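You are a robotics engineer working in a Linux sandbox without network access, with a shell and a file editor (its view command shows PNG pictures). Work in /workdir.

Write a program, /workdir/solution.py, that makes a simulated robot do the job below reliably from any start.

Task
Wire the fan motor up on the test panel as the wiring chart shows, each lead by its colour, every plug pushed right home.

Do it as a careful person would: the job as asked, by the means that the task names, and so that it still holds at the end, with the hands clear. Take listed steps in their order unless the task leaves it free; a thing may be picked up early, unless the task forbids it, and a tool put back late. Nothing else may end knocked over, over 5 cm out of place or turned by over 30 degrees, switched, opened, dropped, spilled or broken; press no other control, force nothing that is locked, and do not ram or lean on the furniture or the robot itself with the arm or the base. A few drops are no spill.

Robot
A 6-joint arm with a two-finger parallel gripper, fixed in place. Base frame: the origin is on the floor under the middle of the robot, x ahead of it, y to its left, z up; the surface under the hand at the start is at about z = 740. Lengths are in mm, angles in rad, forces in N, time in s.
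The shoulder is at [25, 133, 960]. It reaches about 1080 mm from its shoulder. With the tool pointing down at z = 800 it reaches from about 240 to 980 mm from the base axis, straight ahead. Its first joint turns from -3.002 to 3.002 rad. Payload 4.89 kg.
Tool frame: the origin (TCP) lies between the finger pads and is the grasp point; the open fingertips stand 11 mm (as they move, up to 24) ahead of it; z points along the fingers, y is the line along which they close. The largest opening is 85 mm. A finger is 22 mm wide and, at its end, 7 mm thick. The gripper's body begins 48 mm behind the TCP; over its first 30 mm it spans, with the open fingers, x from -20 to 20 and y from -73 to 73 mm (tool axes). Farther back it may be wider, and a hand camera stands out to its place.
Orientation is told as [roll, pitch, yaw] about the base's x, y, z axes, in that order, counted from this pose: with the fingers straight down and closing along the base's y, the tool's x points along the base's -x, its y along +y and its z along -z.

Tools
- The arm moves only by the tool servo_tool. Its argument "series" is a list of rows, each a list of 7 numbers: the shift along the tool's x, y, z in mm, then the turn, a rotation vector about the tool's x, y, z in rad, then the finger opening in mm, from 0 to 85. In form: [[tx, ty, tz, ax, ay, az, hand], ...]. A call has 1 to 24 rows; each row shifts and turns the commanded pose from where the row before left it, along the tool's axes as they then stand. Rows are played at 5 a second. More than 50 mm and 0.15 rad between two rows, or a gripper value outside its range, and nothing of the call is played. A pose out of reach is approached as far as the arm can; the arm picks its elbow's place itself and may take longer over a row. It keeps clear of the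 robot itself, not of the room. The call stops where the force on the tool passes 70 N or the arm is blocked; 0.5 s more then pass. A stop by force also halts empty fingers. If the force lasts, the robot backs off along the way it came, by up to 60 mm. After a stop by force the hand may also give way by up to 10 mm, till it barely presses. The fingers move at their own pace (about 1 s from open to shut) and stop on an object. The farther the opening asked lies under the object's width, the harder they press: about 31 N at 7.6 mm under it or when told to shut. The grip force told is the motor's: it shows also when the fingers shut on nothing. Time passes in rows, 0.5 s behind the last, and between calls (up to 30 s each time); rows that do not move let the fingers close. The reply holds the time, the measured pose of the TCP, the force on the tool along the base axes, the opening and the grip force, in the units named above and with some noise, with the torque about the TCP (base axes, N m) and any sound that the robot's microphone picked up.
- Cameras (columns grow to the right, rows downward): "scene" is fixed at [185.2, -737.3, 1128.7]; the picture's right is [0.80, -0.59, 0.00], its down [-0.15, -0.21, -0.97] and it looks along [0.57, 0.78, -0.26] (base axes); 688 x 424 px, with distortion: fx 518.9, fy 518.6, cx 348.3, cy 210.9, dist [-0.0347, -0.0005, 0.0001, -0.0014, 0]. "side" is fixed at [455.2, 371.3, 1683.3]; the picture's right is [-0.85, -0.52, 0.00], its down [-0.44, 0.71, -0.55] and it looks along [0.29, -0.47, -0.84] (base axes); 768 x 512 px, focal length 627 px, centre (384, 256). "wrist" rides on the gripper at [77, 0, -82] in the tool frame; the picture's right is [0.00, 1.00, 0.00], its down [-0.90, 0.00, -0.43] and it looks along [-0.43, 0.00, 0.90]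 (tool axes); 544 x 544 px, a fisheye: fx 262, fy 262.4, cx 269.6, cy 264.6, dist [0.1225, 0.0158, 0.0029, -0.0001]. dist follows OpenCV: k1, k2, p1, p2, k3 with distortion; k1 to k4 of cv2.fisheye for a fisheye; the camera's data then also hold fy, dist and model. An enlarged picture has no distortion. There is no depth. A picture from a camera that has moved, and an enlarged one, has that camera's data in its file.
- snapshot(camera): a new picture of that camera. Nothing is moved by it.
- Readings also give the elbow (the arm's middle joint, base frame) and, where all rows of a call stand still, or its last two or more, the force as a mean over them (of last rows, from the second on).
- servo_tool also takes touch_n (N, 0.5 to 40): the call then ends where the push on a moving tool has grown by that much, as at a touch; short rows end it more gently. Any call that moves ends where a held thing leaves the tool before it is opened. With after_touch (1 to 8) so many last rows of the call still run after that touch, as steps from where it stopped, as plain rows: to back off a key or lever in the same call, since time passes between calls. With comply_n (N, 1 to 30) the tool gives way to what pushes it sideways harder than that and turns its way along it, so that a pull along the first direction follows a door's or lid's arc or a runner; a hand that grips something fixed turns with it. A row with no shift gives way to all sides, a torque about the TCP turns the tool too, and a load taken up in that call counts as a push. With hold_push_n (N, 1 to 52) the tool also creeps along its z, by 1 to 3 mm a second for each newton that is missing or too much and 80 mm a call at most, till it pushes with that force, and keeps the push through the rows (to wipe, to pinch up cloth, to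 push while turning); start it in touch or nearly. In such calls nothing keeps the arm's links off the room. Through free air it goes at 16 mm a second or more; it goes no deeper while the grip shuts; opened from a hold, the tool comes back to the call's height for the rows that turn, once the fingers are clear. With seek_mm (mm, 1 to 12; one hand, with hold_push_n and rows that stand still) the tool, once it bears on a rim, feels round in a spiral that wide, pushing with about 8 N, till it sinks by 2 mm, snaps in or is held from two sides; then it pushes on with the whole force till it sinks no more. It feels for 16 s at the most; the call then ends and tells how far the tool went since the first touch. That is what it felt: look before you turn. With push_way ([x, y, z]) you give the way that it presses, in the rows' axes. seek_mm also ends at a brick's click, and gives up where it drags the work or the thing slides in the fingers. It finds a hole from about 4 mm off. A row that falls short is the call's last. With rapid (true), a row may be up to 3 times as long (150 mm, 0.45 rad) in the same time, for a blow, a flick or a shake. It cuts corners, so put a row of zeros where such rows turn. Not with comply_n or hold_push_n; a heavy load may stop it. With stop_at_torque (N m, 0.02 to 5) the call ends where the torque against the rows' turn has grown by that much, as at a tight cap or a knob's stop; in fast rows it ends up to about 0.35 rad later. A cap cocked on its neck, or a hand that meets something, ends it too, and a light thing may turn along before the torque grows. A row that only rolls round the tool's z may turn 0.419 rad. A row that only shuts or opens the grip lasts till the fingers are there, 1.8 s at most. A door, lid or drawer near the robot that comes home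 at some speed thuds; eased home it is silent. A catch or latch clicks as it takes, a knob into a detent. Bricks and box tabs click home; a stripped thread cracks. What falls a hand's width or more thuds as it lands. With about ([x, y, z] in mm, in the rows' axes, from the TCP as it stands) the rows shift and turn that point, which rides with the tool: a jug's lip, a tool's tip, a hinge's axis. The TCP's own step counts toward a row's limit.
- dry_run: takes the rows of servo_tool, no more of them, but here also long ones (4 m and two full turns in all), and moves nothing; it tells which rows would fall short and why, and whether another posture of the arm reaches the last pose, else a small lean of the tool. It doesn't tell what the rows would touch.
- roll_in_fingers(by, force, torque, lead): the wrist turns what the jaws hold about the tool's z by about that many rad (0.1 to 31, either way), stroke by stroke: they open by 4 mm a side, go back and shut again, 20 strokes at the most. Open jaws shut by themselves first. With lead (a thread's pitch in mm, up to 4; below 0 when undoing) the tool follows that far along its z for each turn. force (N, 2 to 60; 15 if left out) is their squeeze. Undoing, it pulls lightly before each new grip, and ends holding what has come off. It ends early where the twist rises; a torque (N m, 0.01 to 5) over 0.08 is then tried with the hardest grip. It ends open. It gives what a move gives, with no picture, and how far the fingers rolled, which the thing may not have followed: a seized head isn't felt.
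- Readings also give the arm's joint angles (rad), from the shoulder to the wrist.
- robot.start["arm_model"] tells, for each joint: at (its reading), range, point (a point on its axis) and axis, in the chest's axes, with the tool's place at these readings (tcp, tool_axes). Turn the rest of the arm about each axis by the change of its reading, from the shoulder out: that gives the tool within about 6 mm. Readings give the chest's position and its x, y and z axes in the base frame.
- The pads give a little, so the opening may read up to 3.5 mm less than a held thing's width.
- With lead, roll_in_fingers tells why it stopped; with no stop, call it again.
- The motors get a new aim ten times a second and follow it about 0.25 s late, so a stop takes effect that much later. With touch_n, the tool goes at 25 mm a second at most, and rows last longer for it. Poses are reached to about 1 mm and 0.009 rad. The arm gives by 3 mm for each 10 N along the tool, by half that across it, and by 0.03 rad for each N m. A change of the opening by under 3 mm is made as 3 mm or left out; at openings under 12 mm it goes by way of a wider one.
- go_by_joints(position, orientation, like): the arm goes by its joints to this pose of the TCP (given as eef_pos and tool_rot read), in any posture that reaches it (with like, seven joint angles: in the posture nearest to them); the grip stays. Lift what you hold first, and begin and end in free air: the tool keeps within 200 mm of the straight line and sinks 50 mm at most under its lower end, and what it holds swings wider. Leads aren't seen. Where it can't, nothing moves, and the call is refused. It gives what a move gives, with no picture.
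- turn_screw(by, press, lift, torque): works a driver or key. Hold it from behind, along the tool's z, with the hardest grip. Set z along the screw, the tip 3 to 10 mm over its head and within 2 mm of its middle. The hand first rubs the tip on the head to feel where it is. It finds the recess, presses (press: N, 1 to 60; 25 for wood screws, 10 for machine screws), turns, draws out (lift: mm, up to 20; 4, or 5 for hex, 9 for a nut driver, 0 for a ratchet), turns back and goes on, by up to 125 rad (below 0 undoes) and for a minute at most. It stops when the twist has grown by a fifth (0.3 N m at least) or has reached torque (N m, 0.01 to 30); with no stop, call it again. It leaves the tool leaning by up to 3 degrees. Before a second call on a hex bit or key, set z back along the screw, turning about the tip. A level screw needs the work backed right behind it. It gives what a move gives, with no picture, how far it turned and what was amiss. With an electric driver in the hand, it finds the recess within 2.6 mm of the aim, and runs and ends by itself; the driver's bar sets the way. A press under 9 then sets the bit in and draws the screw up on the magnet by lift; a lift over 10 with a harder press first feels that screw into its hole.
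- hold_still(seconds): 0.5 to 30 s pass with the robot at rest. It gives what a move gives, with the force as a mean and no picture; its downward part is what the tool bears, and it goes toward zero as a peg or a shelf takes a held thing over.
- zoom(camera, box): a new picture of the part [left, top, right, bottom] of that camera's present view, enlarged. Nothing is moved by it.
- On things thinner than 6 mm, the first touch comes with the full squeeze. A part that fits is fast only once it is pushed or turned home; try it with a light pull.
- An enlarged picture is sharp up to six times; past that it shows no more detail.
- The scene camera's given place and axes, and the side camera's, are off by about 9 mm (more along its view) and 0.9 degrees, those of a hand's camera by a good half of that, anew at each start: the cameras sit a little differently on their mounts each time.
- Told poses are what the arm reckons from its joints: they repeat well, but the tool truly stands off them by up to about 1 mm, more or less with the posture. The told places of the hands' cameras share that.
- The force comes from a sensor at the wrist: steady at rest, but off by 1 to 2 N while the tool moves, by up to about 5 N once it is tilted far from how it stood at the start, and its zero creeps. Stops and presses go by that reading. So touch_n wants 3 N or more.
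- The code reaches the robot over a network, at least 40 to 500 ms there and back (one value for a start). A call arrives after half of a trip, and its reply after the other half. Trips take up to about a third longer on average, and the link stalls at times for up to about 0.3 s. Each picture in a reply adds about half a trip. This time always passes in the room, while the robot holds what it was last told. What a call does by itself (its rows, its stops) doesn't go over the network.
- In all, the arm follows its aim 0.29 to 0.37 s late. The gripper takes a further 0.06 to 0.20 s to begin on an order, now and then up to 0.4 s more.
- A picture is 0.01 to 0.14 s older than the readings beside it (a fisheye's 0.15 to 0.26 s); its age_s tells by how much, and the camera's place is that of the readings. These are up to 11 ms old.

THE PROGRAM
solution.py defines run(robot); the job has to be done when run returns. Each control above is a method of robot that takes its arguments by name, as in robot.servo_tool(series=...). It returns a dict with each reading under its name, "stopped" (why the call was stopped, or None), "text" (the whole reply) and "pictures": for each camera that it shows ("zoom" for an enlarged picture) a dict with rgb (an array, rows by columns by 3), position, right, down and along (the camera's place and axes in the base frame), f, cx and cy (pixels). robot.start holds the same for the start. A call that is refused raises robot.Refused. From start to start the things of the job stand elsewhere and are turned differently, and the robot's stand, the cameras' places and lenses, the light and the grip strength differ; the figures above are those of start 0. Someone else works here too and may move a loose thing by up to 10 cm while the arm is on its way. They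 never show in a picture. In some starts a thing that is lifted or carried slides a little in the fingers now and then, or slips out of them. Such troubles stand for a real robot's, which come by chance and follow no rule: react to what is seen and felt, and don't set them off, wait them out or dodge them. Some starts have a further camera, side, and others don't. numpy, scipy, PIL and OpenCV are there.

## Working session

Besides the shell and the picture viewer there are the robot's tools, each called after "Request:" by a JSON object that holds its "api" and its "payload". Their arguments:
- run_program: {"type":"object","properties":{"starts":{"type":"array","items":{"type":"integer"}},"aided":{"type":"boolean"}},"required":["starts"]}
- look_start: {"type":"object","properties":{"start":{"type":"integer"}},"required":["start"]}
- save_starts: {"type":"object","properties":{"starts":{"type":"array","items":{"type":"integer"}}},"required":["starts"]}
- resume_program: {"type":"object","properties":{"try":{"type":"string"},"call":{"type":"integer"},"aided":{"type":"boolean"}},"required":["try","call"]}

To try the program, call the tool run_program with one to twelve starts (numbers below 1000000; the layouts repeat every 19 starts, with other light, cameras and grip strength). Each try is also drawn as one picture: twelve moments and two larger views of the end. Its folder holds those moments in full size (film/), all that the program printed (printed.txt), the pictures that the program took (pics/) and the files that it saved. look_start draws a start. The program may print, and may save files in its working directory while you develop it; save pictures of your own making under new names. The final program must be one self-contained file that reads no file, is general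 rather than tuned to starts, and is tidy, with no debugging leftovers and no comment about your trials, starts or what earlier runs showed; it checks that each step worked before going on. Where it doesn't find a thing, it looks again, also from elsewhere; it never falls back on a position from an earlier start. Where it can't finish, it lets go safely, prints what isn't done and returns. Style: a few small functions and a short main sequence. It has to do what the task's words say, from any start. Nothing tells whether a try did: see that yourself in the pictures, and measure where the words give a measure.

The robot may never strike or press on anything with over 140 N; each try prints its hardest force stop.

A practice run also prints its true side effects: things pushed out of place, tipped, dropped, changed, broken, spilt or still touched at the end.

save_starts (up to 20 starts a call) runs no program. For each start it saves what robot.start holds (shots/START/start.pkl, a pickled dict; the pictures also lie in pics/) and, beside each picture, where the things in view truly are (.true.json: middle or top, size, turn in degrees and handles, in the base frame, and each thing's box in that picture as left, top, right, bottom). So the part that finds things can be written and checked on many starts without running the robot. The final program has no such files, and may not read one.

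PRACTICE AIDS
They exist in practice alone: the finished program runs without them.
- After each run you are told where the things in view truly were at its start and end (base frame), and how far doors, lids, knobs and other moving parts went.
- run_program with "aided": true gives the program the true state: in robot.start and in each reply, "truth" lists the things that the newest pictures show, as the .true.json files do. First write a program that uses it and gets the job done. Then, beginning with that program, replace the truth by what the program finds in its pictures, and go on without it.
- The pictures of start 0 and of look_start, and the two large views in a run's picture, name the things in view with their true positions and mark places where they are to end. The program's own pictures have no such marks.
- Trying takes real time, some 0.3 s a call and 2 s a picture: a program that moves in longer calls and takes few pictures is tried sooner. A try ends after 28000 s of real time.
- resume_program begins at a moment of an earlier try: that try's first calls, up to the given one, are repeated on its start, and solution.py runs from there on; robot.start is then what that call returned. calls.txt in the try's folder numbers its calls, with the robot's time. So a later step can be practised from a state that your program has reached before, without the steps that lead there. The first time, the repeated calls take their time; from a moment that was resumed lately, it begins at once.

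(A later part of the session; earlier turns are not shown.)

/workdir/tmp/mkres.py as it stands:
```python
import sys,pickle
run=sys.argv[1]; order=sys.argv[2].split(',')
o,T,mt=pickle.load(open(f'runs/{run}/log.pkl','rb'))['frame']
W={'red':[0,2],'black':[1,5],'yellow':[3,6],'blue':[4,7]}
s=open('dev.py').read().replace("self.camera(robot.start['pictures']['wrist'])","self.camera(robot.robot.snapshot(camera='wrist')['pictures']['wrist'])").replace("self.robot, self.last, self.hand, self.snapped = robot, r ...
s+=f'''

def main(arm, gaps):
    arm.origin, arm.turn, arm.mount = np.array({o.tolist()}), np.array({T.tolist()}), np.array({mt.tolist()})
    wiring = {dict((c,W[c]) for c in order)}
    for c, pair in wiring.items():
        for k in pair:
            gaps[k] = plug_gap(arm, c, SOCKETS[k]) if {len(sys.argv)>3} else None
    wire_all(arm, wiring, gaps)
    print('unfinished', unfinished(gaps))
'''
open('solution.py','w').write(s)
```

Request:
{"api": "resume_program", "payload": {"try": "022_start310", "call": 608, "aided": true}}

```text
start 310: the program ran to its end; ended at 4452 s after 1154 calls; force stops 0; side effects: none; picture: runs/024_start310/film.png
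truly, at the start (base frame, mm): red test lead middle [570.0, 68.0, 743.0]; red plug middle [628.0, 180.0, 747.0], turned -55.0 degrees; red plug middle [695.0, 85.0, 747.0], turned -55.0 degrees; yellow test lead middle [616.0, -293.0, 743.0]; yellow plug middle [679.0, -186.0, 747.0], turned -55.0 degrees; yellow plug middle [745.0, -281.0, 747.0], turned -55.0 degrees; blue test lead middle [523.0, 310.0, 743.0]; blue plug middle [635.0, 368.0, 747.0], turned -90.0 degrees; blue plug middle [635.0, 252.0, 747.0], turned -90.0 degrees; black test lead middle [567.0, -19.0, 744.0]; black plug middle [684.0, 20.0, 747.0], turned -99.0 degrees; black plug middle [672.0, -96.0, 747.0], turned -100.0 degrees
truly, at the end (base frame, mm): red test lead middle [639.0, 184.0, 757.0]; red plug middle [749.0, 245.0, 776.0], turned -90.0 degrees; red plug middle [749.0, 126.0, 776.0], turned -90.0 degrees; yellow test lead middle [644.0, -6.0, 768.0]; yellow plug middle [750.0, -85.0, 776.0], turned 90.0 degrees; yellow plug middle [750.0, 80.0, 776.0], turned 90.0 degrees; blue test lead middle [643.0, -47.0, 757.0]; blue plug middle [749.0, 34.0, 776.0], turned -90.0 degrees; blue plug middle [749.0, -131.0, 776.0], turned -90.0 degrees; black test lead middle [653.0, 79.0, 760.0]; black plug middle [749.0, 195.0, 776.0], turned -90.0 degrees; black plug middle [749.0, -39.0, 776.0], turned -90.0 degrees; hanger bolt middle [800.0, -387.0, 769.0], turned -90.0 degrees; brass bush middle [735.0, -387.0, 757.0], turned -90.0 degrees; wing nut middle [670.0, -387.0, 757.0], turned -105.0 degrees; wiring chart middle [914.0, 205.0, 873.0], turned -90.0 degrees
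unfinished []
```

```bash
cd /workdir; python3 tmp/sum.py runs/024_*; python3 tmp/mkres.py 022_start208 red,black,yellow,blue
```

```text
runs/024_start310 
  red |0 mv-bla g2.9  |21 mv-bla g2.9  |42 mv-yel g7.2 g3.6  |73 g13.9 e5 s13 ok (-0.5)  |107 g13.9 e5 s12 ok (-0.5) 
  black |142 mv-blu NOSPOT  |150 mv-blu NOSPOT DRAG g13.7  |167 mv-bla g3.6  |188 g13.9 e5 s12 ok (-1.0)  |221 g13.9 e5 s11 ok (-1.5) 
  yellow |256 mv-blu g2.9  |277 mv-yel g2.9  |298 g13.7 e1 s2 (NONE)  |328 mv-yel g3.1  |349 g13.7 e1 s2 (NONE)  |378 g13.7 e1 s1 (NONE)  |407 g13.7 e1 s1 (NONE)  |437 g13.7 e0 s1 (NONE)  |467 g13.7 e1 s1 (NONE)  |496 g13.7 e1 s2 (NONE)  |526 g13.7 e0 s1 (NONE)  |556 g13.7 e1 s1 (NONE)  |586 g13.7 e1 s1 (NONE)  |615 g13.7 e1 s1 (NONE)  |645 g13.7 e1 s1 (NONE)  |675 g13.7 e1 s1 (NONE)  |705 g13.7 e1 s1 (NONE)  |734 g13.7 e1 s1 (NONE) 
  blue |764 mv-yel g3.1  |785 mv-blu g3.6  |806 g13.2 e5 s13 ok (-1.0)  |840 g13.9 e5 s13 ok (-0.5) 
  FINAL (-0.5) (-0.5) (-1.5) (-2.0) (NONE) (NONE) (-1.0) (-1.0) 
  yellow |899 mv-yel g2.9  |920 g13.7 e1 s2 (NONE)  |949 g13.2 e1 s1 (NONE)  |979 g13.2 e1 s1 (NONE)  |1009 g13.2 e0 s1 (NONE)  |1039 mv-yel g2.9  |1060 g13.9 e5 s12 ok (-1.0)  |1094 g13.9 e1 s12 ok (-1.5) 
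  FINAL (-0.5) (-1.0) (-1.0) (-1.5) (-1.0) (-1.5) (-0.5) (-1.0)
```

Request:
{"api": "resume_program", "payload": {"try": "022_start208", "call": 306, "aided": true}}

```text
start 208: the program ran to its end; ended at 1676 s after 489 calls; force stops 0; side effects: none; picture: runs/025_start208/film.png
truly, at the start (base frame, mm): red test lead middle [574.0, 175.0, 743.0]; red plug middle [699.0, 193.0, 747.0], turned -109.0 degrees; red plug middle [661.0, 83.0, 747.0], turned -109.0 degrees; yellow test lead middle [582.0, -132.0, 743.0]; yellow plug middle [673.0, -44.0, 747.0], turned -73.0 degrees; yellow plug middle [706.0, -155.0, 747.0], turned -73.0 degrees; blue test lead middle [534.0, 368.0, 743.0]; blue plug middle [658.0, 390.0, 747.0], turned -107.0 degrees; blue plug middle [624.0, 279.0, 747.0], turned -107.0 degrees; black test lead middle [548.0, 110.0, 744.0]; black plug middle [673.0, 131.0, 747.0], turned -108.0 degrees; black plug middle [637.0, 20.0, 747.0], turned -108.0 degrees
truly, at the end (base frame, mm): red test lead middle [660.0, 188.0, 761.0]; red plug middle [749.0, 245.0, 776.0], turned 90.0 degrees; red plug middle [749.0, 126.0, 776.0], turned 90.0 degrees; yellow test lead middle [642.0, -1.0, 759.0]; yellow plug middle [749.0, 80.0, 776.0], turned -90.0 degrees; yellow plug middle [749.0, -85.0, 776.0], turned -90.0 degrees; blue test lead middle [642.0, -48.0, 763.0]; blue plug middle [749.0, -131.0, 776.0], turned 90.0 degrees; blue plug middle [749.0, 34.0, 776.0], turned 90.0 degrees; black test lead middle [654.0, 82.0, 763.0]; black plug middle [749.0, 195.0, 776.0], turned -90.0 degrees; black plug middle [749.0, -39.0, 776.0], turned -90.0 degrees; hanger bolt middle [800.0, -387.0, 769.0], turned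 -90.0 degrees; brass bush middle [735.0, -387.0, 757.0], turned -90.0 degrees; wing nut middle [670.0, -387.0, 757.0], turned -105.0 degrees; wiring chart middle [911.0, 203.0, 873.0], turned -90.0 degrees
unfinished []
```

```bash
cd /workdir; python3 tmp/sum.py runs/025_*; cp final.py solution.py
```

```text
runs/025_start208 
  red |0 mv-bla g3.1  |21 g13.9 e5 s12 ok (-1.0)  |56 g13.9 e5 s10 ok (-0.5) 
  black |90 mv-yel g3.1  |111 g13.9 e5 s11 ok (-1.5)  |145 g13.6 e4 s10 ok (-1.0) 
  yellow |180 mv-yel g3.1  |201 g13.9 e3 s12 NOSNAP (0.5) ok (-1.0)  |252 g13.9 e1 s13 ok (-1.0) 
  blue |288 mv-blu x  |299 mv-blu NOSPOT DRAG REACH DRAG REACH  |307 NOTFREE  |318 mv-blu NOSPOT DRAG REACH DRAG g13.9  |335 g13.9 e0 s5 NOSNAP (NONE)  |374 mv-blu g3.1  |395 g13.9 e2 s12 ok (-1.0)  |429 g13.9 e5 s11 ok (-1.0) 
  FINAL (-0.5) (-0.5) (-1.0) (-1.5) (-0.5) (-1.0) (-0.5) (-1.0)
```

```bash
cd /workdir && ls && cat src/3_do.py
```

```text
build.sh
cam.py
dev.py
final.py
final_v1.py
lib0.py
pics
runs
shots
solution.py
src
src_bak1
src_bak2
start0
tmp
vis0.py
vis1.py
# ---------------------------------------------------------------- moving the leads

def fits(point, R):
    """Whether the hand stays off the panel, the wall and the things beside the panel when it grips here."""
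    x, y, z = (over(point, R, 0) + HAND @ R.T).T
    return ((x < -6) | (z > 125)).all() and -580 < y.min() and y.max() < 370


def let_go(arm):
    if arm.grip(26) > 20 or arm.grip(30) > 20:
        arm.rise()


def put_down(arm, *way):
    """Take what is held along the way as far as it goes freely, lower it and let go."""
    if arm.last['opening'] > 1:
        arm.go(*way, touch_n=GUARD)
    if arm.last['opening'] > 1:
        R = arm.pose[1]
        arm.go((over(arm.at(FINGERTIP * Z), R, 1.5), R), touch_n=GUARD)
    let_go(arm)


def grasp(arm, point, R, width):
    """Set the fingertips on the bench astride the point and shut them; True if they hold this width."""
    way = [(over(point, R, height), R) for height in (CLEAR, 7, -3)]
    if not (fits(point, R) and arm.reaches(*way)):
        say('  out of reach', fits(point, R))  #D
        return False
    arm.hand = max(18.0, width + 8)
    arm.go(way[0])
    if arm.go(way[1], touch_n=GUARD):
        arm.go(way[2], step=1.5, touch_n=3.5)
    say('  down', arm.height, arm.force, arm.pose[0] - way[2][0])  #D
    if arm.height < 2.5:
        arm.grip(0)
        say('  shut', arm.last['opening'], arm.last['grasp_force'], arm.height, arm.force)  #D
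        if -3.2 < arm.last['opening'] - width < 1.5:
            return True
    let_go(arm)
    return False


def take_cable(arm, m, colour, line, wanted, side, attempt):
    """Grip the cable at a free spot near the wanted index of its line.

    Returns the index and the tool axes that make the line run to this side (1 is left) there, or None.
    """
    def tool_axes(yaw):
        turn = wrap(side * np.pi / 2 - yaw)
        end = np.copysign(np.pi / 2, turn)
        return aim(end - turn), aim(end)

    spots = [i for i in sorted(range(9, len(line) - 9), key=lambda i: abs(i - wanted))
             if m.free(colour, line[i], 4, 15) and fits(line[i], tool_axes(line[i, 2])[0])]
    say('  cable spots', len(line), wanted, spots[:12])  #D
    for i in spots[min(attempt % 3, len(spots) // 2)::5][:4]:
        near = close_look(arm, line[i])
        own = ndimage.gaussian_filter(near.share[colour], 3)
        pose, value = best_pose(lambda poses: near.mean(own, poses, np.arange(-12, 13, 4), [0])
                                - 0.01 * np.linalg.norm((poses - line[i])[:, :2], axis=1), line[i], 18, 0.6)
        R, turned = tool_axes(pose[2])
        say('  cable', i, line[i] * [1, 1, 57.3], pose * [1, 1, 57.3], value, near.free(colour, pose, 2.5, 15))  #D
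        if value > 0.4 and near.free(colour, pose, 2.5, 15) and grasp(arm, pose, R, 4.5):
            return i, turned
    return None


def free_place(m, taken, size, cost):
    """The middle of the emptiest stretch of bench of this size, weighed against a cost for each place."""
    crowd = ndimage.uniform_filter(m.grow(taken, 8).astype(np.float32), size)
    return m.points.reshape(-1, 3)[(20000 * crowd + cost).argmin()] * [1, 1, 0]


def uppermost(m, wanted, loose, moves):
    """The lead to lift first so as to get the wanted one out: the least trapped of those that it crosses."""
    def trapped(colour):
        return moves[colour] + sum(2 - abs(2 * i / len(lines[colour]) - 1)
                                   for i, _, under in crossings(m, lines, colour) if under)

    lines = {colour: trace(m, colour) for colour in loose}
    say('  cross', {c: (len(lines[c]), [(i, o, bool(u)) for i, o, u in crossings(m, lines, c)]) for c in loose})  #D
    pile = [wanted]
    for colour in pile:
        pile += {other for _, other, under in crossings(m, lines, colour) if under and other not in pile}
    return min(pile, key=trapped)


def move_lead(arm, m, colour, sockets, keep_out, attempt):
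    """Lay a loose lead in a free place by its middle, plugs towards the panel; False if it can't be gripped."""
    line, x, y = trace(m, colour), m.x, m.y
    allowed = (-345 < x) & (x < -200) & (-480 < y) & (y < 220)
    place = free_place(m, m.others(colour) | keep_out, (250, 150),
                       np.where(allowed, np.hypot(x / 2, y - sockets[:, 1].mean()), np.inf))
    bend = np.copysign(1, wrap(np.diff(line[:, 2])).sum())
    say('move', colour, 'to', place, 'bend', bend)  #D
    held = take_cable(arm, m, colour, line, len(line) // 2, -bend, attempt)
    if held:
        (p, R), (i, turned) = arm.pose, held
        hang = min(LEAD + PIN - STEP * min(i, len(line) - i), 330)
        clear, lift = np.r_[min(p[0], -240), p[1]], np.r_[-250, np.clip(p[1], -400, 200)]
        first, last = place + 115 * X, place - 105 * X
        if arm.go((over(clear, R, 40), R), (over(lift, R, hang + 45), R), touch_n=GUARD):
            put_down(arm, (over(first, turned, hang + 45), turned), (over(first, turned, hang + 5), turned),
                     (over(last + 20 * X, turned, 25), turned), (over(last, turned, 10), turned))
        else:
            put_down(arm, (p + 10 * Z, R))
    return bool(held)


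def move_end(arm, m, colour, plugged, empty, attempt):
    """Draw the loose end of a half plugged lead out as far as its slack allows; False if it can't be gripped."""
    line, side = trace(m, colour, plugged), np.sign(empty[1] - plugged[1])
    say('move end', colour)  #D
    held = take_cable(arm, m, colour, line, len(line) - 16, side, attempt)
    if held:
        (p, R), (i, turned), x, y = arm.pose, held, m.x, m.y
        end = STEP * (len(line) - i)
        reach = np.hypot(x, y - plugged[1] - side * end / 2)
        allowed = (reach < 0.85 * max(LEAD - end, 150)) & (x < -90) & (y > -480)
        place = free_place(m, m.others(colour), (80, int(end) + 50),
                           np.where(allowed, x + abs(y - plugged[1] - side * end) / 3, np.inf)) - side * end / 2 * Y
        say('  end to', place, end)  #D
        put_down(arm, (over((p + place) / 2, R, 20), R), (over(place, turned, 60), turned))
    return bool(held)


def drag_out(arm, m, colour):
    """Pull a lead whose cable is out of reach on to the open bench by one of its plugs."""
    for plug in [p for p in find_plugs(m, colour, 0.9) if p[0] < -35][:2]:
        R, place = aim(wrap(plug[2], np.pi)), np.clip(plug[:2], [-380, -400], [-260, 150])
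        say('  drag', plug * [1, 1, 57.3], place)  #D
        if grasp(arm, plug, R, 2 * RADIUS):
            put_down(arm, (over(0.8 * plug[:2] + 0.2 * place, R, 45), R), (over(place, R, 45), R))
            return


# ---------------------------------------------------------------- plugging in

def pick_plug(arm, colour, pose):
    """Look at the plug closely and grip its barrel; returns its tip in the tool frame, or None."""
    m = close_look(arm, pose)
    plugs = [p for p in find_plugs(m, colour, 1.1) if np.hypot(*(p - pose)[:2]) < 25 and np.cos(p[2] - pose[2]) > 0.5]
    plugs.sort(key=lambda p: np.hypot(*(p - pose)[:2]))
    say('  truth', truth(colour), plugs and m.free(colour, plugs[0], RADIUS, 20))  #D
    if not plugs or not m.free(colour, plugs[0], RADIUS, 20):
        return None
    middle, ahead = np.r_[plugs[0][:2], RADIUS], heading(plugs[0][2])
    if not grasp(arm, middle - 3.5 * ahead, aim(plugs[0][2], LEAN), 2 * RADIUS):
        return None
    p, R = arm.pose
    return R.T @ (middle + (BARREL / 2 + PIN) * ahead - p) * [1, 0, 1]


def enter(arm, tip, socket):
    """Bring the pin into the socket's mouth; returns the force at rest in front of it, or None."""
    R = aim(0, LEAN)
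    front = socket - 6 * X - R @ tip
    if not arm.go((front - 12 * X, R), (front, R), touch_n=GUARD):
        return None
    arm.nudge(0 * X)
    if np.linalg.norm((front - arm.pose[0])[1:]) > 0.4:
        arm.nudge(front - arm.pose[0])
    rest = arm.force
    say('  front', front - arm.pose[0], rest)  #D
    arm.nudge(12 * X, steps=9, touch_n=6)
    say('  enter', arm.at(tip)[0], arm.force - rest)  #D
    enough = min(arm.at(tip)[0] + 2, 7)
    arm.play([[0.0] * 7] * 4, hold_push_n=10, seek_mm=5, push_way=(R.T @ X).tolist())
    say('  seek', arm.at(tip)[0], arm.pose[0] - front, arm.last['opening'])  #D
    arm.nudge(0 * X)
    return rest if arm.at(tip)[0] > enough else None


def press(arm, rest, travel):
    """Push the plug in by small steps, giving way to side forces, till it snaps home."""
    end, swing = arm.pose[0][0] + travel, 1.5
    for _ in range(24):
        force = arm.force - rest
        say('    press', end - arm.pose[0][0], force, arm.pose[0][1:], arm.last['opening'])  #D
        if arm.snapped or force[0] < -30 or arm.pose[0][0] > end:
            break
        aside = np.clip(0.22 * force * (abs(force) > 1.2), -1.2, 1.2) * [0, 1, 1]
        if force[0] < -20:
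            swing = -swing
            aside += swing * Z
        arm.nudge(aside + (0.7 if force[0] < -20 or np.hypot(*force[1:]) > 4 else 1.5) * X)
    if arm.snapped and arm.force[0] - rest[0] > -15:
        arm.nudge(1.5 * X)
    say('    pressed', arm.snapped, end - arm.pose[0][0], arm.force - rest)  #D
    arm.nudge(0.15 * min(arm.force[0] - rest[0], 0) * X)


def plug_in(arm, tip, socket):
    """Carry the held plug to the socket and push it in, or put it back if its pin doesn't enter."""
    (start, grip), R = arm.pose, aim(0, LEAN)
    drawn = start + (PIN + 2) * grip[:, 0] * [1, 1, 0] + 2 * Z
    lifted = over(np.r_[min(drawn[0], -90), drawn[1]], grip, 55)
    arm.snapped, rest = False, None
    if arm.go((drawn, grip), (lifted, grip), (socket - 70 * X + 22 * Z - R @ tip, R), touch_n=GUARD):
        rest = enter(arm, tip, socket) if arm.last['opening'] > 11 else None
    if rest is None:
        p, R = arm.pose
        back = np.r_[min(p[0], -90), p[1:]]
        put_down(arm, (back, R), (np.r_[back[:2], lifted[2]], R), (lifted, grip), (start + 10 * Z, grip))
    else:
        press(arm, rest, PIN + 4 - arm.at(tip)[0])
        say('  landed', arm.at(tip) - socket)  #D
        let_go(arm)


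def push_home(arm, colour, socket, sure):
    """Look whether the plug is flush, and push it from behind if not or unless sure; returns its gap, or None."""
    gap, R = plug_gap(arm, colour, socket), aim(0, LEAN)
    for _ in range(3):
        if gap is None or gap < FLUSH and sure:
            break
        behind = socket - (BARREL + gap + PAD + 2) * X
        arm.hand, arm.snapped = 22.0, False
        arm.go((over(behind, R, CLEAR), R))
        arm.go((over(behind, R, socket[2] - 10), R), touch_n=GUARD)
        arm.nudge(0 * X)
        rest = arm.force
        found = arm.height < socket[2] and arm.grip(0) > 1
        if found:
            press(arm, rest, gap + 8)
        let_go(arm)
        gap, sure = plug_gap(arm, colour, socket) if found else None, True
    return gap


# ---------------------------------------------------------------- the job

def next_plug(m, colour, sockets, empty):
    """The plug to take next, the index of its socket and whether the lead lies well for that."""
    plugs = [p for p in find_plugs(m, colour, 0.9) if p[0] < -35][:len(empty)]
    if len(plugs) < len(empty):
        return None, None, False
    if len(empty) == 1:
        return plugs[0], empty[0], abs(plugs[0][2]) < 2.3
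    left, right = sorted(plugs, key=lambda p: -p[1])
    options = [(np.hypot(*(partner - sockets[k])[:2]) + 5 * max(0, 50 - side * (sockets[k, 1] - partner[1])), k, plug)
               for k, side, plug, partner in ((0, 1, left, right), (1, -1, right, left))]
    stretch, k, plug = min(options, key=lambda option: option[0])
    say('  stretch', stretch, k)  #D
    return plug, k, stretch < 300 and max(abs(left[2]), abs(right[2])) < 1.6


def work_area(m, sockets, points):
    """The part of the map that a lead at these points sweeps on its way to hanging from its sockets."""
    corners = [(x, y) for x in (0, -195) for y in (sockets[0, 1] + 15, sockets[1, 1] - 15)]
    area = np.zeros(m.x.shape, np.uint8)
    cv2.fillConvexPoly(area, cv2.convexHull((np.vstack([corners, points]) - m.low)[:, ::-1].astype(np.int32)), 1)
    return m.grow(area > 0, 10)


def wire(arm, colour, wiring, gaps):
    """Plug in both ends of one lead, first moving loose leads that are in its way."""
    sockets, moves, stuck = SOCKETS[wiring[colour]], dict.fromkeys(wiring, 0), False
    for attempt in range(18):
        empty = [i for i, k in enumerate(wiring[colour]) if gaps[k] is None]
        loose = [c for c, pair in wiring.items() if all(gaps[k] is None for k in pair)]
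        if not empty:
            return
        say('==', colour, attempt, empty)  #D
        m = survey(arm, attempt)
        plug, i, handy = next_plug(m, colour, sockets, empty)
        pinned = colour in loose and any(m.grow(m.mask[c], 5)[m.mask[colour]].any() for c in wiring if c not in loose)
        ready = plug is not None and not stuck and (handy and not pinned or moves[colour] > 1)
        lane = [(-420, sockets[:, 1].mean() + side) for side in (-55, 55)]
        area = work_area(m, sockets, m.points[m.mask[colour]][:, :2] if ready or colour not in loose else lane)
        in_way = [c for c in loose if c != colour and moves[c] < 2 and (m.mask[c] & area).sum() > 20]
        stuck = False
        if in_way or not ready:
            if in_way or colour in loose:
                c = uppermost(m, (in_way or [colour])[0], loose, moves)
                moved = move_lead(arm, m, c, SOCKETS[wiring[c]], area & (c != colour), attempt)
            else:
                c, moved = colour, move_end(arm, m, colour, sockets[1 - empty[0]], sockets[empty[0]], attempt)
            if moves[c] and not moved:
                drag_out(arm, m, c)
            moves[c] += 1
        else:
            tip = pick_plug(arm, colour, plug)
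            stuck = tip is None
            if not stuck:
                plug_in(arm, tip, sockets[i])
                gaps[wiring[colour][i]], moves[colour] = push_home(arm, colour, sockets[i], arm.snapped), 0


def unfinished(gaps):
    return [k for k, gap in enumerate(gaps) if gap is None or gap >= FLUSH]


def wire_all(arm, wiring, gaps):
    """Wire each lead and then check every plug again, till all are home."""
    for _ in range(3):
        for colour in wiring:
            wire(arm, colour, wiring, gaps)
        say('== final check')  #D
        for colour, pair in wiring.items():
            for k in pair:
                gaps[k] = push_home(arm, colour, SOCKETS[k], True)
        if not unfinished(gaps):
            return


def run(robot):
    robot = Spy(robot); STATE.update(n=0, out=open('notes.txt', 'w'))  #D
    arm, gaps = Arm(robot), [None] * len(SOCKETS)
    STATE['arm'] = arm  #D
    try:  #D
        main(arm, gaps)  #D
    finally:  #D
        pickle.dump(dict(log=LOG, frame=(arm.origin, arm.turn, arm.mount)), open('log.pkl', 'wb'))  #D
def main(arm, gaps):  #D
    robot = arm.robot  #D
    try:
        wiring = find_panel(arm) and read_chart(arm)
        if wiring:
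            wire_all(arm, wiring, gaps)
            arm.hover(np.array([-300.0, -170, 330]))
            keep('survey', [arm.look()])  #D
        else:
            print('The panel or its chart could not be made out.')
    except robot.Refused as refusal:
        print('The robot refused a move:', refusal)
        if arm.hand == 0:
            put_down(arm)
    for k in unfinished(gaps):
        print(f'Not done: no plug is home in socket {k + 1} from the left.')
```

```bash
cd /workdir && cat src/1_base.py src/2_see.py; cat build.sh
```

```text
"""Wire the fan motor on the test panel as the chart behind it shows.

Once the panel is found, all places are given in its frame: x into the panel (its face is at x = 0),
y to the left of the first socket and z up from the bench. Lengths are in mm, angles in rad.
"""
from itertools import combinations

import cv2
import numpy as np
from scipy import ndimage
from scipy.optimize import least_squares
from scipy.sparse.csgraph import connected_components, dijkstra, minimum_spanning_tree
from scipy.spatial.distance import cdist
from scipy.spatial.transform import Rotation
import pickle, time  #D

X, Y, Z = np.eye(3)
BENCH = 740.0                                                     # rough height of the bench in the base frame
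SPACING = np.array([0, 50, 119, 165, 211, 284, 330, 376.0])       # of the sockets along the panel
SOCKETS = 36 * Z - SPACING[:, None] * Y
RADIUS, BARREL, PIN = 7.25, 28.0, 16.0                            # of a plug
LEAD, STEP = 440.0, 5.0                                           # a lead's length with both barrels, a step along it
FINGERTIP, PAD = 24.0, 11.0                                       # its reach past the TCP, and its half width
LEAN = 0.15                                                       # keeps the hand back from the panel
CLEAR = 135.0                                                     # fingertips this high pass over the panel
GUARD = 5.0                                                       # newtons that end a move near the leads
FLUSH = 2.0                                                       # a plug that is home shows a smaller gap than this
HAND = np.array([[x, side * y, z] for side in (-1, 1) for x, y, z in
                 [(11, 18, 24), (-11, 18, 24), (13, 55, -45), (-13, 55, -45), (95, 25, -70)]])
# Hue (degrees), its tolerance and the least strength of each lead's colour, all relative to the bench top.
PAINTS = {'red': (4, 17, 0.55), 'black': (46, 27, 0.125), 'yellow': (-67, 32, 0.36), 'blue': (112, 28, 0.36)}
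# The same colours on the chart, relative to its paper.
INKS = {'red': (0.85, 0.25, 0.25), 'black': (0.22, 0.22, 0.22), 'yellow': (0.95, 0.8, 0.25), 'blue': (0.22, 0.38, 0.75)}
LOG, STATE, STRESS = [], {}, 0  #D
np.set_printoptions(precision=1, suppress=True, linewidth=200)  #D
def say(*s):  #D
    if 'out' in STATE: print('%4d %5.0f' % (STATE['n'], STATE['arm'].last['t']), *[round(float(v), 2) if isinstance(v, (float, np.floating)) else v for v in s], file=STATE['out'], flush=True)  #D
def truth(colour):  #D
    a = STATE['arm']  #D
    return [(a.turn.T @ (np.array(t['centre']) - a.origin), t['yaw'] + 90, t['tilt']) for t in STATE.get('truth', []) if t['name'] == colour + ' plug']  #D
def keep(name, c, **extra):  #D
    if 'out' in STATE: LOG.append(dict(name=name, c=c, n=STATE['n'], pose=STATE['arm'].pose, truth={k: truth(k) for k in PAINTS}, **extra))  #D
class Spy:  #D
    def __init__(s, robot): s.robot = robot  #D
    def __getattr__(s, name):  #D
        f = getattr(s.robot, name)  #D
        if name in ('start', 'Refused'): return f  #D
        def call(**k):  #D
            rows = k.get('series', [])  #D
            if STRESS and name == 'servo_tool' and len(rows) > 3 and rows[0][6] == 0 and k.get('touch_n') == GUARD and STATE['arm'].last['opening'] > 1:  #D
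                rng = STATE.setdefault('rng', np.random.default_rng(int(abs(s.robot.start['pictures']['scene']['position'][0]) * 1000) + STRESS))  #D
                if STATE.get('slips', 0) < 5 and rng.random() < (0.3 if STATE['arm'].last['opening'] < 8 else 0.2):  #D
                    STATE['slips'] = STATE.get('slips', 0) + 1; n = int(rng.integers(2, len(rows)))  #D
                    r = f(series=rows[:n], touch_n=GUARD); f(series=[[0.0] * 6 + [30.0]]); r = dict(f(series=[[0.0] * 7])); STATE['n'] += 3  #D
                    r['stopped'] = 'FAKE: the held thing left the tool'; say('     !', r['stopped'], n, len(rows), STATE['arm'].turn.T @ (r['eef_pos'] - STATE['arm'].origin), r['opening'])  #D
                    return r  #D
            r = f(**k); STATE['n'] += 1  #D
            if name in ('zoom', 'snapshot'): STATE['truth'] = r.get('truth', [])  #D
            if r.get('heard') or r.get('stopped'): say('     !', r.get('heard') or '', (r.get('stopped') or '')[:90])  #D
            return r  #D
        return call  #D


# ---------------------------------------------------------------- geometry and cameras

def heading(yaw):
    return np.array([np.cos(yaw), np.sin(yaw), 0.0])


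def wrap(angle, period=2 * np.pi):
    return (angle + period / 2) % period - period / 2


def aim(yaw=0.0, lean=0.0, roll=0.0):
    """Tool axes with the fingers down, leaning towards the heading."""
    return Rotation.from_euler('xyz', [roll, -lean, yaw]).as_matrix() @ np.diag([-1.0, 1.0, -1.0])


def over(point, R, height):
    """The TCP that has the fingertips' lowest edge at this height over the point."""
    return np.r_[point[:2], height + PAD * abs(R[2, 0])] - FINGERTIP * R[:, 2]


def project(cam, points):
    x, y, z = np.moveaxis((points - cam['position']) @ cam['axes'], -1, 0)
    if cam.get('model') == 'fisheye':
        r = np.hypot(x, y) + 1e-9
        angle = np.arctan2(r, z)
        z = r / (angle * np.polyval([*cam['dist'][::-1], 1], angle ** 2))
    return np.stack([cam['f'] * x / z + cam['cx'], cam.get('fy', cam['f']) * y / z + cam['cy']], -1)


def on_level(cam, pixels, height):
    """Where the fisheye's rays through these pixels meet a level plane."""
    u, v = ((pixels - [cam['cx'], cam['cy']]) / [cam['f'], cam['fy']]).T
    r, angles = np.hypot(u, v) + 1e-9, np.linspace(0, 1.5, 600)
    angle = np.interp(r, angles * np.polyval([*cam['dist'][::-1], 1], angles ** 2), angles)
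    rays = np.c_[u, v, r / np.tan(angle)] @ cam['axes'].T
    return cam['position'] + rays * (height - cam['position'][2]) / np.minimum(rays[:, 2:], -1e-6)


def sample(cam, grid):
    """The picture's colours at a grid of points."""
    u, v = np.moveaxis(project(cam, grid).astype(np.float32), -1, 0)
    return cv2.remap(cam['rgb'].astype(np.float32), u, v, cv2.INTER_LINEAR)


def remount(cam, error):
    """The camera shifted and turned on its mount."""
    return dict(cam, position=cam['position'] + cam['axes'] @ error[:3],
                axes=cam['axes'] @ Rotation.from_rotvec(error[3:6]).as_matrix())


# ---------------------------------------------------------------- the arm

class Arm:
    """The robot with its wrist camera, worked in a frame that can be set to the panel's."""

    def __init__(self, robot):
        self.robot, self.last, self.hand, self.snapped = robot, robot.start, 85.0, False
        self.origin, self.turn, self.mount = np.zeros(3), np.eye(3), np.zeros(6)
        (p, R), cam = self.pose, self.camera(robot.start['pictures']['wrist'])
        self.lens = dict(cam, position=R.T @ (cam['position'] - p), axes=R.T @ cam['axes'])

    @property
    def pose(self):
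        R = Rotation.from_euler('xyz', self.last['tool_rot']).as_matrix() @ aim()
        return self.turn.T @ (self.last['eef_pos'] - self.origin), self.turn.T @ R

    @property
    def force(self):
        return self.turn.T @ self.last.get('mean force', self.last['ft_force'])

    @property
    def height(self):
        p, R = self.pose
        return p[2] - over(p, R, 0)[2]

    def at(self, point):
        """Where a point given in the tool frame is."""
        p, R = self.pose
        return p + R @ point

    def rows(self, way, step=45.0, turn=0.13):
        (p, R), rows = self.pose, []
        for q, S in way:
            w = Rotation.from_matrix(R.T @ S).as_rotvec()
            n = int(np.ceil(max(1, np.linalg.norm(q - p) / step, np.linalg.norm(w) / turn)))
            for i in range(n):
                axes = R @ Rotation.from_rotvec(w * i / n).as_matrix()
                rows.append(np.r_[axes.T @ (q - p) / n, w / n, self.hand].tolist())
            p, R = q, S
        return rows

    def play(self, rows, **options):
        """Run the rows; False if something stopped them."""
        for i in range(0, len(rows), 24):
            self.last = self.robot.servo_tool(series=rows[i:i + 24], **options)
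            self.snapped |= 'snap' in str(self.last.get('heard'))
            if self.last['stopped']:
                return False
        return True

    def go(self, *way, step=45.0, **options):
        return self.play(self.rows(way, step), **options)

    def nudge(self, shift, steps=1, **options):
        """Shift the commanded pose, then stand still for a mean of the force."""
        row = np.r_[self.pose[1].T @ shift / steps, 0, 0, 0, self.hand].tolist()
        return self.play([row] * steps + [[0.0] * 6 + [self.hand]] * 2, **options)

    def grip(self, opening):
        self.hand = float(opening)
        self.play([[0.0] * 6 + [self.hand]])
        return self.last['opening']

    def reaches(self, *way):
        return not self.robot.dry_run(series=self.rows(way, 150.0, 0.5)).get('would fall short')

    def rise(self):
        p, R = self.pose
        if self.height < CLEAR - 5:
            self.go((over(p + FINGERTIP * R[:, 2], R, CLEAR), R))

    def hover(self, place, R=aim()):
        """Bring the camera to this place."""
        self.rise()
        self.go((place - R @ self.lens['position'], R))

    def camera(self, picture):
        axes = np.array([picture['right'], picture['down'], picture['along']]).T
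        cam = dict(picture, position=self.turn.T @ (picture['position'] - self.origin), axes=self.turn.T @ axes)
        return remount(cam, self.mount)

    def look(self):
        self.last = self.robot.hold_still(seconds=0.6)
        return self.camera(self.robot.snapshot(camera='wrist')['pictures']['wrist'])

    def zoom(self, targets, size):
        """Enlarged pictures, each showing about this far around its target."""
        self.last = self.robot.hold_still(seconds=0.6)
        (p, R), cams = self.pose, []
        cam = remount(dict(self.lens, position=p + R @ self.lens['position'], axes=R @ self.lens['axes']), self.mount)
        for target in targets:
            half = cam['f'] * size / np.linalg.norm(target - cam['position'])
            middle = np.clip(project(cam, target), half, len(cam['rgb']) - half)
            box = [int(v) for v in (*(middle - half), *(middle + half))]
            cams.append(self.camera(self.robot.zoom(camera='wrist', box=box)['pictures']['zoom']))
        return cams


# ---------------------------------------------------------------- the panel and its chart

def match_socket(cam, guess, yaw, reach, cell):
    """How well and where a socket's rings show on the panel's face near the guess."""
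    def ticks(half):
        return np.arange(-half, half + cell / 2, cell)

    def peak(a, b, c):
        return np.clip(0.5 * (a - c) / min(a - 2 * b + c, -1e-9), -1, 1)

    r = np.hypot(*np.meshgrid(ticks(9), ticks(9)))
    rings = np.select([r < 2.4, (r > 4.5) & (r < 7.5)], [0.1, 0.7], 1.0).astype(np.float32)
    blur = max(0.3, 0.7 * np.linalg.norm(guess - cam['position']) / cam['f'])
    left, g = heading(yaw + np.pi / 2), ticks(9 + reach)
    face = sample(cam, guess + g[None, :, None] * left + g[:, None, None] * Z).mean(2)
    fit = cv2.matchTemplate(face, cv2.GaussianBlur(rings, (0, 0), blur / cell), cv2.TM_CCOEFF_NORMED)
    j, i = np.add(np.unravel_index(fit[1:-1, 1:-1].argmax(), np.subtract(fit.shape, 2)), 1)
    u, v = np.array([i + peak(*fit[j, i - 1:i + 2]), j + peak(*fit[j - 1:j + 2, i])]) * cell - reach
    return fit[j, i], guess + u * left + v * Z


def spot_panel(cam):
    """The first socket and the heading of the row of sockets in one picture, or None."""
    grey = np.log(cam['rgb'].mean(2).astype(np.float32) + 10)
    dark = cv2.GaussianBlur(grey, (0, 0), 2.5) - cv2.GaussianBlur(grey, (0, 0), 1.0)
    level = BENCH + SOCKETS[0, 2]
    spots = on_level(cam, np.argwhere((dark == ndimage.maximum_filter(dark, 5)) & (dark > 0.04))[:, ::-1], level)
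    spots = [p for p in spots if np.linalg.norm(p - cam['position']) < 700 and p[0] > cam['position'][0] + 80]
    matches = sorted((match_socket(cam, p, 0, 1.5, 0.5) for p in spots), key=lambda m: -m[0])[:20]
    spots = [complex(*on_level(cam, project(cam, p[None]), level)[0, :2]) for fit, p in matches if fit > 0.6]
    best, panel = 5.0, None
    for a, b in combinations(sorted(spots, key=lambda p: -p.imag), 2):
        for i, j in combinations(SPACING, 2):
            step = (b - a) / (j - i)
            row = a + step * (SPACING - i)
            votes = np.clip(1 - (abs(row[:, None] - spots).min(1) / 10) ** 2, 0, 1).sum()
            if votes > best and abs(abs(step) - 1) < 0.06 and abs(np.angle(step * 1j)) < 0.7:
                best, panel = votes, np.array([row[0].real, row[0].imag, level, np.angle(step * 1j)])
    return panel


def adjust(cams, panel):
    """Fit the camera's mount and the panel's place to the sockets in all pictures; None if they disagree."""
    def row(x):
        return x[6:9] + SPACING[:, None] * heading(x[9] - np.pi / 2)

    def misses(x):
        return np.concatenate([x[:3] / 100, x[3:6] * 5] + [
            (project(remount(cam, x), row(x)[k]) - pixel) * np.linalg.norm(row(x)[k] - cam['position']) / cam['f']
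            for cam, k, pixel in seen])

    x = np.r_[np.zeros(6), panel]
    for reach, cell in ((14, 0.5), (6, 0.5), (2, 0.25)):
        found = [(cam, k, *match_socket(remount(cam, x), p, x[9], reach, cell))
                 for cam in cams for k, p in enumerate(row(x))]
        seen = [(cam, k, project(remount(cam, x), p)) for cam, k, fit, p in found if fit > 0.85]
        result = least_squares(misses, x, loss='soft_l1', f_scale=0.5, x_scale='jac')
        x = result.x
    say('adjust', x[:3], x[3:6] * 1000, x[6:9], x[9] * 1000, len(seen), result.fun.std())  #D
    return x if len(seen) >= 20 and result.fun.std() < 1.1 else None


def find_panel(arm):
    """Find the sockets, measure them from several sides and make the panel's frame the arm's."""
    views = [((-170, 170, 120), (-0.6, 0.7)), ((-170, 100, 160), (0, 0.3)), ((-200, 0, 130), (0, 0.7, 0.5)),
             ((-200, 0, 130), (0, 0.7, -0.5)), ((-170, -170, 120), (0.6, 0.7)), ((-150, -60, 100), (0, 0.5))]
    for x, y, yaw in ((510, 70, 0), (440, 150, 0.2), (560, -20, -0.2), (400, 0, 0)):
        arm.hover(np.array([x, y, BENCH + 225]), aim(yaw, 0.95))
        cams = [arm.look()]
        keep('over', cams[0])  #D
        panel = spot_panel(cams[0])
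        if panel is None:
            continue
        turn = Rotation.from_rotvec(panel[3] * Z).as_matrix()
        for offset, angles in views:
            arm.hover(panel[:3] + turn @ (offset - SPACING.mean() * Y), turn @ aim(*angles))
            cams.append(arm.look())
            keep('cal', cams[-1])  #D
        fit = adjust(cams, panel)
        if fit is not None:
            arm.mount, arm.origin = fit[:6], fit[6:9] - SOCKETS[0]
            arm.turn = Rotation.from_rotvec(fit[9] * Z).as_matrix()
            return True
    return False


def chart_colours(cam):
    """The colours of the chart's row of terminal dots, which is spaced like the sockets."""
    up, across = np.mgrid[120:260, -260:320]
    sheet = sample(cam, 57 * X - across[..., None] * Y + up[..., None] * np.array([0.461, 0, 0.887]))
    sheet /= np.percentile(sheet[:45, 130:450], 70, axis=(0, 1))
    ink = 1 - sheet.min(2)
    dots = cv2.morphologyEx(ink, cv2.MORPH_OPEN, cv2.getStructuringElement(cv2.MORPH_ELLIPSE, (9, 9)))
    dots = cv2.GaussianBlur(dots, (0, 0), 3) - cv2.GaussianBlur(dots, (0, 0), 10)
    rows = [(first + scale * SPACING).astype(int) for first in range(200) for scale in np.arange(0.8, 1.0, 0.01)]
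    scores = np.array([dots[:, row].sum(1) for row in rows])
    n, line = np.unravel_index(scores.argmax(), scores.shape)
    tones = cv2.blur(sheet, (5, 5))[line, rows[n]]
    say('chart', line, rows[n], scores.max(), (tones * 100).round().astype(int).tolist())  #D
    return [min(INKS, key=lambda colour: np.linalg.norm(tone - INKS[colour])) for tone in tones]


def read_chart(arm):
    """The pair of sockets for each colour, from left to right, or None."""
    for y, lean in ((-40, 1.05), (-110, 1.15), (20, 1.0)):
        arm.hover(np.array([-210.0, y, 240]), aim(0, lean))
        cam = arm.look()
        keep('chart', cam)  #D
        colours = chart_colours(cam)
        if all(colours.count(colour) == 2 for colour in INKS):
            return {colour: [k for k, c in enumerate(colours) if c == colour] for colour in colours}
    return None


# ---------------------------------------------------------------- seeing the leads

def tint(rgb):
    """Red over green, blue over green and brightness, as logarithms: shade leaves the first two alone."""
    red, green, blue = np.moveaxis(np.log(rgb + 8.0), -1, 0)
    return np.stack([red - green, blue - green, green], -1).astype(np.float32)


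def shares(tints, blur):
    """How surely each tint, taken relative to the bench, is each colour. Brass counts as yellow.

    Edges that are blurred over this many cells are set where the colour has half its strength.
    """
    red, blue, light = np.moveaxis(tints, -1, 0)
    strength, hue, share = np.hypot(red, blue), np.degrees(np.arctan2(blue, red)), {}
    for colour, (middle, spread, least) in PAINTS.items():
        match = np.clip((spread - abs(hue - middle)) / 8 + 0.5, 0, 1)
        if colour == 'black':
            match, half = match * (strength < 0.5) * np.clip((0.6 - light) / 0.3, 0, 1), least
        else:
            half = np.maximum(least, ndimage.maximum_filter(match * strength, blur) / 2)
        share[colour] = match * np.clip(strength / half - 0.5, 0, 1)
    return share


class Map:
    """A level plane over the bench, pieced together from pictures and sorted into the leads' colours."""

    def __init__(self, cams, low, high, cell, level=RADIUS):
        self.low, self.cell = np.array(low[:2]), cell
        x, y = np.mgrid[low[0]:high[0]:cell, low[1]:high[1]:cell]
        self.x, self.y, self.points = x, y, np.stack([x, y, np.full(x.shape, level)], -1)
        bench = (x < -10) | (x < 45) & ((y > 55) | (y < -460))
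        nearest, tints, stride = np.full(x.shape, np.inf), np.zeros(x.shape + (3,), np.float32), int(6 / cell)
        for cam in cams:
            pixels, rays = project(cam, self.points), (self.points - cam['position']) @ cam['axes']
            distance = np.linalg.norm(rays, axis=-1)
            seen = bench & (pixels > 1).all(-1) & (pixels < len(cam['rgb']) - 2).all(-1)
            seen &= (rays[..., 1] < 0.1 * rays[..., 2]) & (rays[..., 2] > 0.5 * distance)    # not behind the fingers
            if seen.any():
                own = tint(cv2.GaussianBlur(sample(cam, self.points), (0, 0), 0.7))
                coarse = np.where(seen[..., None], own, np.median(own[seen], 0))[::stride, ::stride]
                own -= cv2.resize(ndimage.median_filter(coarse, (13, 13, 1)), x.shape[::-1])
                seen &= distance < nearest
                nearest[seen], tints[seen] = distance[seen], own[seen]
        self.share, self.mask = shares(tints, int(9 * cell)), {}
        for colour, share in self.share.items():
            labels = ndimage.label(share > 0.5)[0]
            self.mask[colour] = (labels > 0) & (np.bincount(labels.ravel())[labels] * cell ** 2 > 130)

    def others(self, colour):
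        return np.any([mask for c, mask in self.mask.items() if c != colour], 0)

    def solid(self, colour):
        """The colour's share with the highlights on it filled in."""
        filled = ndimage.grey_closing(self.share[colour], int(5 / self.cell) | 1)
        return ndimage.gaussian_filter(filled, 0.7 / self.cell)

    def grow(self, mask, margin):
        return ndimage.distance_transform_edt(~mask) * self.cell <= margin if mask.any() else mask

    def mean(self, layer, poses, along, across):
        """The layer's mean over a grid of points laid out from each pose (x, y, yaw)."""
        poses = np.asarray(poses)[..., None]
        grid = np.add.outer(along, 1j * np.asarray(across)).ravel()
        points = poses[..., 0, :] + 1j * poses[..., 1, :] + grid * np.exp(1j * poses[..., 2, :])
        cells = [(points.real - self.low[0]) / self.cell, (points.imag - self.low[1]) / self.cell]
        return ndimage.map_coordinates(layer.astype(np.float32), cells, order=1).mean(-1)

    def free(self, colour, pose, half_width, ahead):
        """Whether the fingers have room beside this pose, with no other lead across it."""
        lanes = np.arange(half_width + 4, 20.0, 1.5)
        beside = self.mean(self.mask[colour], pose, np.arange(-16, 9, 2), np.r_[lanes, -lanes])
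        near = self.mean(self.others(colour), pose, np.arange(-18, 13, 2), np.arange(-20, 21, 2))
        across = self.mean(self.others(colour), pose, np.arange(-26, ahead, 2), np.arange(-6, 7, 2))
        return beside < 0.03 and near + across < 0.01


def best_pose(score, pose, reach, turn):
    """The pose (x, y, yaw) near the given one that scores best, and its score."""
    for turns in (37, 9, 9):
        steps = np.linspace(-reach, reach, 7)
        poses = pose + np.stack(np.meshgrid(steps, steps, np.linspace(-turn, turn, turns)), -1).reshape(-1, 3)
        scores = score(poses)
        pose, reach, turn = poses[scores.argmax()], reach / 3, 3 * turn / turns
    return np.r_[pose[:2], wrap(pose[2])], scores.max()


def find_plugs(m, colour, least):
    """The poses of the loose plugs of one colour (barrel's middle, pin's heading), the surest first."""
    own, brass = m.solid(colour), m.solid('yellow')

    def score(poses):
        barrel = m.mean(own, poses, np.linspace(-13, 13, 9), [-6, -2, 2, 6])
        around = (m.mean(own, poses, np.linspace(-12, 12, 5), [-11, -8.5, 8.5, 11])
                  + m.mean(own, poses, [-18, -15.5, 15.5, 18], [-6, 6]))
        pin = m.mean(brass, poses, [18, 22, 26], [0]) - m.mean(brass, poses, [35, 39, 43], [0])
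        return barrel - 0.5 * around + 0.35 * (pin + m.mean(own, poses, [-18, -23, -28, -33], [0]))

    def fit(place):
        rough = best_pose(score, np.r_[place[:2], 0], 8, np.pi)[0]
        either_way = [best_pose(score, rough + flip * Z, 4, 0.2) for flip in (0, np.pi)]
        return max(either_way, key=lambda f: f[1] + 0.4 * m.mean(own, f[0], [-17, -19, -21], [-3, 3]))    # its sleeve

    thick = ndimage.gaussian_filter(own, 5 / m.cell)
    peaks = (thick == ndimage.maximum_filter(thick, int(15 / m.cell))) & (thick > 0.5)
    found, plugs = [fit(p) for p in m.points[peaks][np.argsort(-thick[peaks])][:12]], []
    for pose, value in sorted(found, key=lambda f: -f[1]):
        if value > least and all(np.linalg.norm((pose - other)[:2]) > 12 for other in plugs):
            plugs.append(pose)
    say('  plugs', colour, [(p * [1, 1, 57.3], round(float(v), 2)) for p, v in sorted(found, key=lambda f: -f[1])[:3] if v > 0.5])  #D
    return plugs


def resample(line, step):
    length = np.r_[0, np.cumsum(np.linalg.norm(np.diff(line, axis=0), axis=1))]
    return np.stack([np.interp(np.arange(0, max(length[-1], 2 * step), step), length, v) for v in line.T], -1)


def trace(m, colour, socket=None):
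    """Poses (x, y, yaw) at even steps along a lead, from its socket if it has one."""
    cells = 2 * np.argwhere(m.mask[colour][::2, ::2])[:2500]
    if len(cells) < 50:
        return np.zeros((0, 3))
    points, core = m.points[(*cells.T,)][:, :2], ndimage.gaussian_filter(m.mask[colour] * 1.0, 2)[(*cells.T,)]
    apart, cover = cdist(points, points), m.grow(m.others(colour), 3)
    covered = np.all([cover[(*((k * cells.T[:, None] + (4 - k) * cells.T[..., None]) // 4),)] for k in (1, 2, 3)], 0)
    price = np.select([apart < 3, covered & (apart < 80), apart < 28], [1, 0.5, 10])
    hops = price * apart ** 2 / np.minimum(np.outer(core, core), 0.6)
    needed = minimum_spanning_tree(hops).toarray() > 0
    hops *= (apart < 3) | needed | needed.T                       # unseen stretches only join separate pieces
    piece = connected_components(hops, directed=False)[1]
    start = np.argmax(piece == np.bincount(piece).argmax()) if socket is None else cdist(points, [socket[:2]]).argmin()
    for _ in range(2 if socket is None else 1):
        costs, before = dijkstra(hops, indices=start, return_predecessors=True)
        start = np.where(np.isfinite(costs), costs, 0).argmax()
    chain = [start]
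    while before[chain[0]] >= 0:
        chain.insert(0, before[chain[0]])
    x, y = resample(ndimage.gaussian_filter1d(resample(points[chain], 1), 4, axis=0, mode='nearest'), STEP).T
    return np.c_[x, y, np.arctan2(np.gradient(y), np.gradient(x))]


def crossings(m, lines, colour):
    """Where a lead's line meets the others': the index, the other colour and whether that one is on top."""
    def showing(c, poses):
        return min(m.mean(m.share[c], poses, [along], [-2, -1, 0, 1, 2]).min() for along in range(-6, 7))

    found = []
    for other in lines:
        if other != colour:
            near = cdist(lines[colour][:, :2], lines[other][:, :2]) < 4.5
            for mine, theirs in ndimage.find_objects(ndimage.label(near, np.ones((3, 3)))[0]) if near.any() else ():
                own, foreign = showing(colour, lines[colour][mine]), showing(other, lines[other][theirs])
                found.append(((mine.start + mine.stop) // 2, other, own < 0.2 and own <= foreign))
    return sorted(found)


def survey(arm, attempt):
    """Map the bench in front of the panel, from a slightly different place at each attempt."""
    arm.hover(np.array([-275.0, (-150, -230, -70)[attempt % 3], 480]))
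    cams = arm.zoom([np.array([x, y, 0.0]) for x in (-115, -370) for y in (180, -125, -430)], 175)
    keep('survey', cams)  #D
    return Map(cams, (-500, -585), (45, 340), 1.0)


def close_look(arm, place, level=RADIUS):
    """Map a small patch from straight above."""
    target = np.r_[place[:2], level]
    arm.hover(np.array([min(place[0], -20), place[1], CLEAR + 110]))
    cam, = arm.zoom([target], 65)
    keep('close', cam, target=target)  #D
    return Map([cam], target - 65, target + 65, 0.5, level)


def plug_gap(arm, colour, socket):
    """How far the plug in this socket stands out from the panel's face, or None if there is none."""
    m = close_look(arm, socket - 25 * X, socket[2])
    own = m.solid(colour)
    gaps, sides = np.meshgrid(np.arange(-3, 14, 0.25), np.arange(-2.5, 2.6, 0.5))
    poses = np.c_[-BARREL - gaps.ravel(), socket[1] + sides.ravel(), 0 * gaps.ravel()]
    shoulder = (m.mean(own, poses, np.arange(0.5, 6), [-5.8, 5.8]) - m.mean(own, poses, -np.arange(0.5, 6), [-5.8, 5.8])
                + m.mean(own, poses, np.arange(-8, 12, 2), [0]) - m.mean(own, poses, np.arange(0, 12, 2), [-9.5, 9.5]))
    say('  gap', colour, socket[1], gaps.flat[shoulder.argmax()], sides.flat[shoulder.argmax()], shoulder.max(), [t for t in truth(colour) if abs(t[0][1] - socket[1]) < 20])  #D
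    return gaps.flat[shoulder.argmax()] if shoulder.max() > 1.3 else None


#!/bin/bash
cd /workdir; cat src/1_base.py src/2_see.py src/3_do.py > dev.py
grep -v '  #D$' dev.py > final.py
if [ "$1" = final ]; then cp final.py solution.py; else cp dev.py solution.py; fi
python3 -c "import dev, final" && wc -l final.py
```

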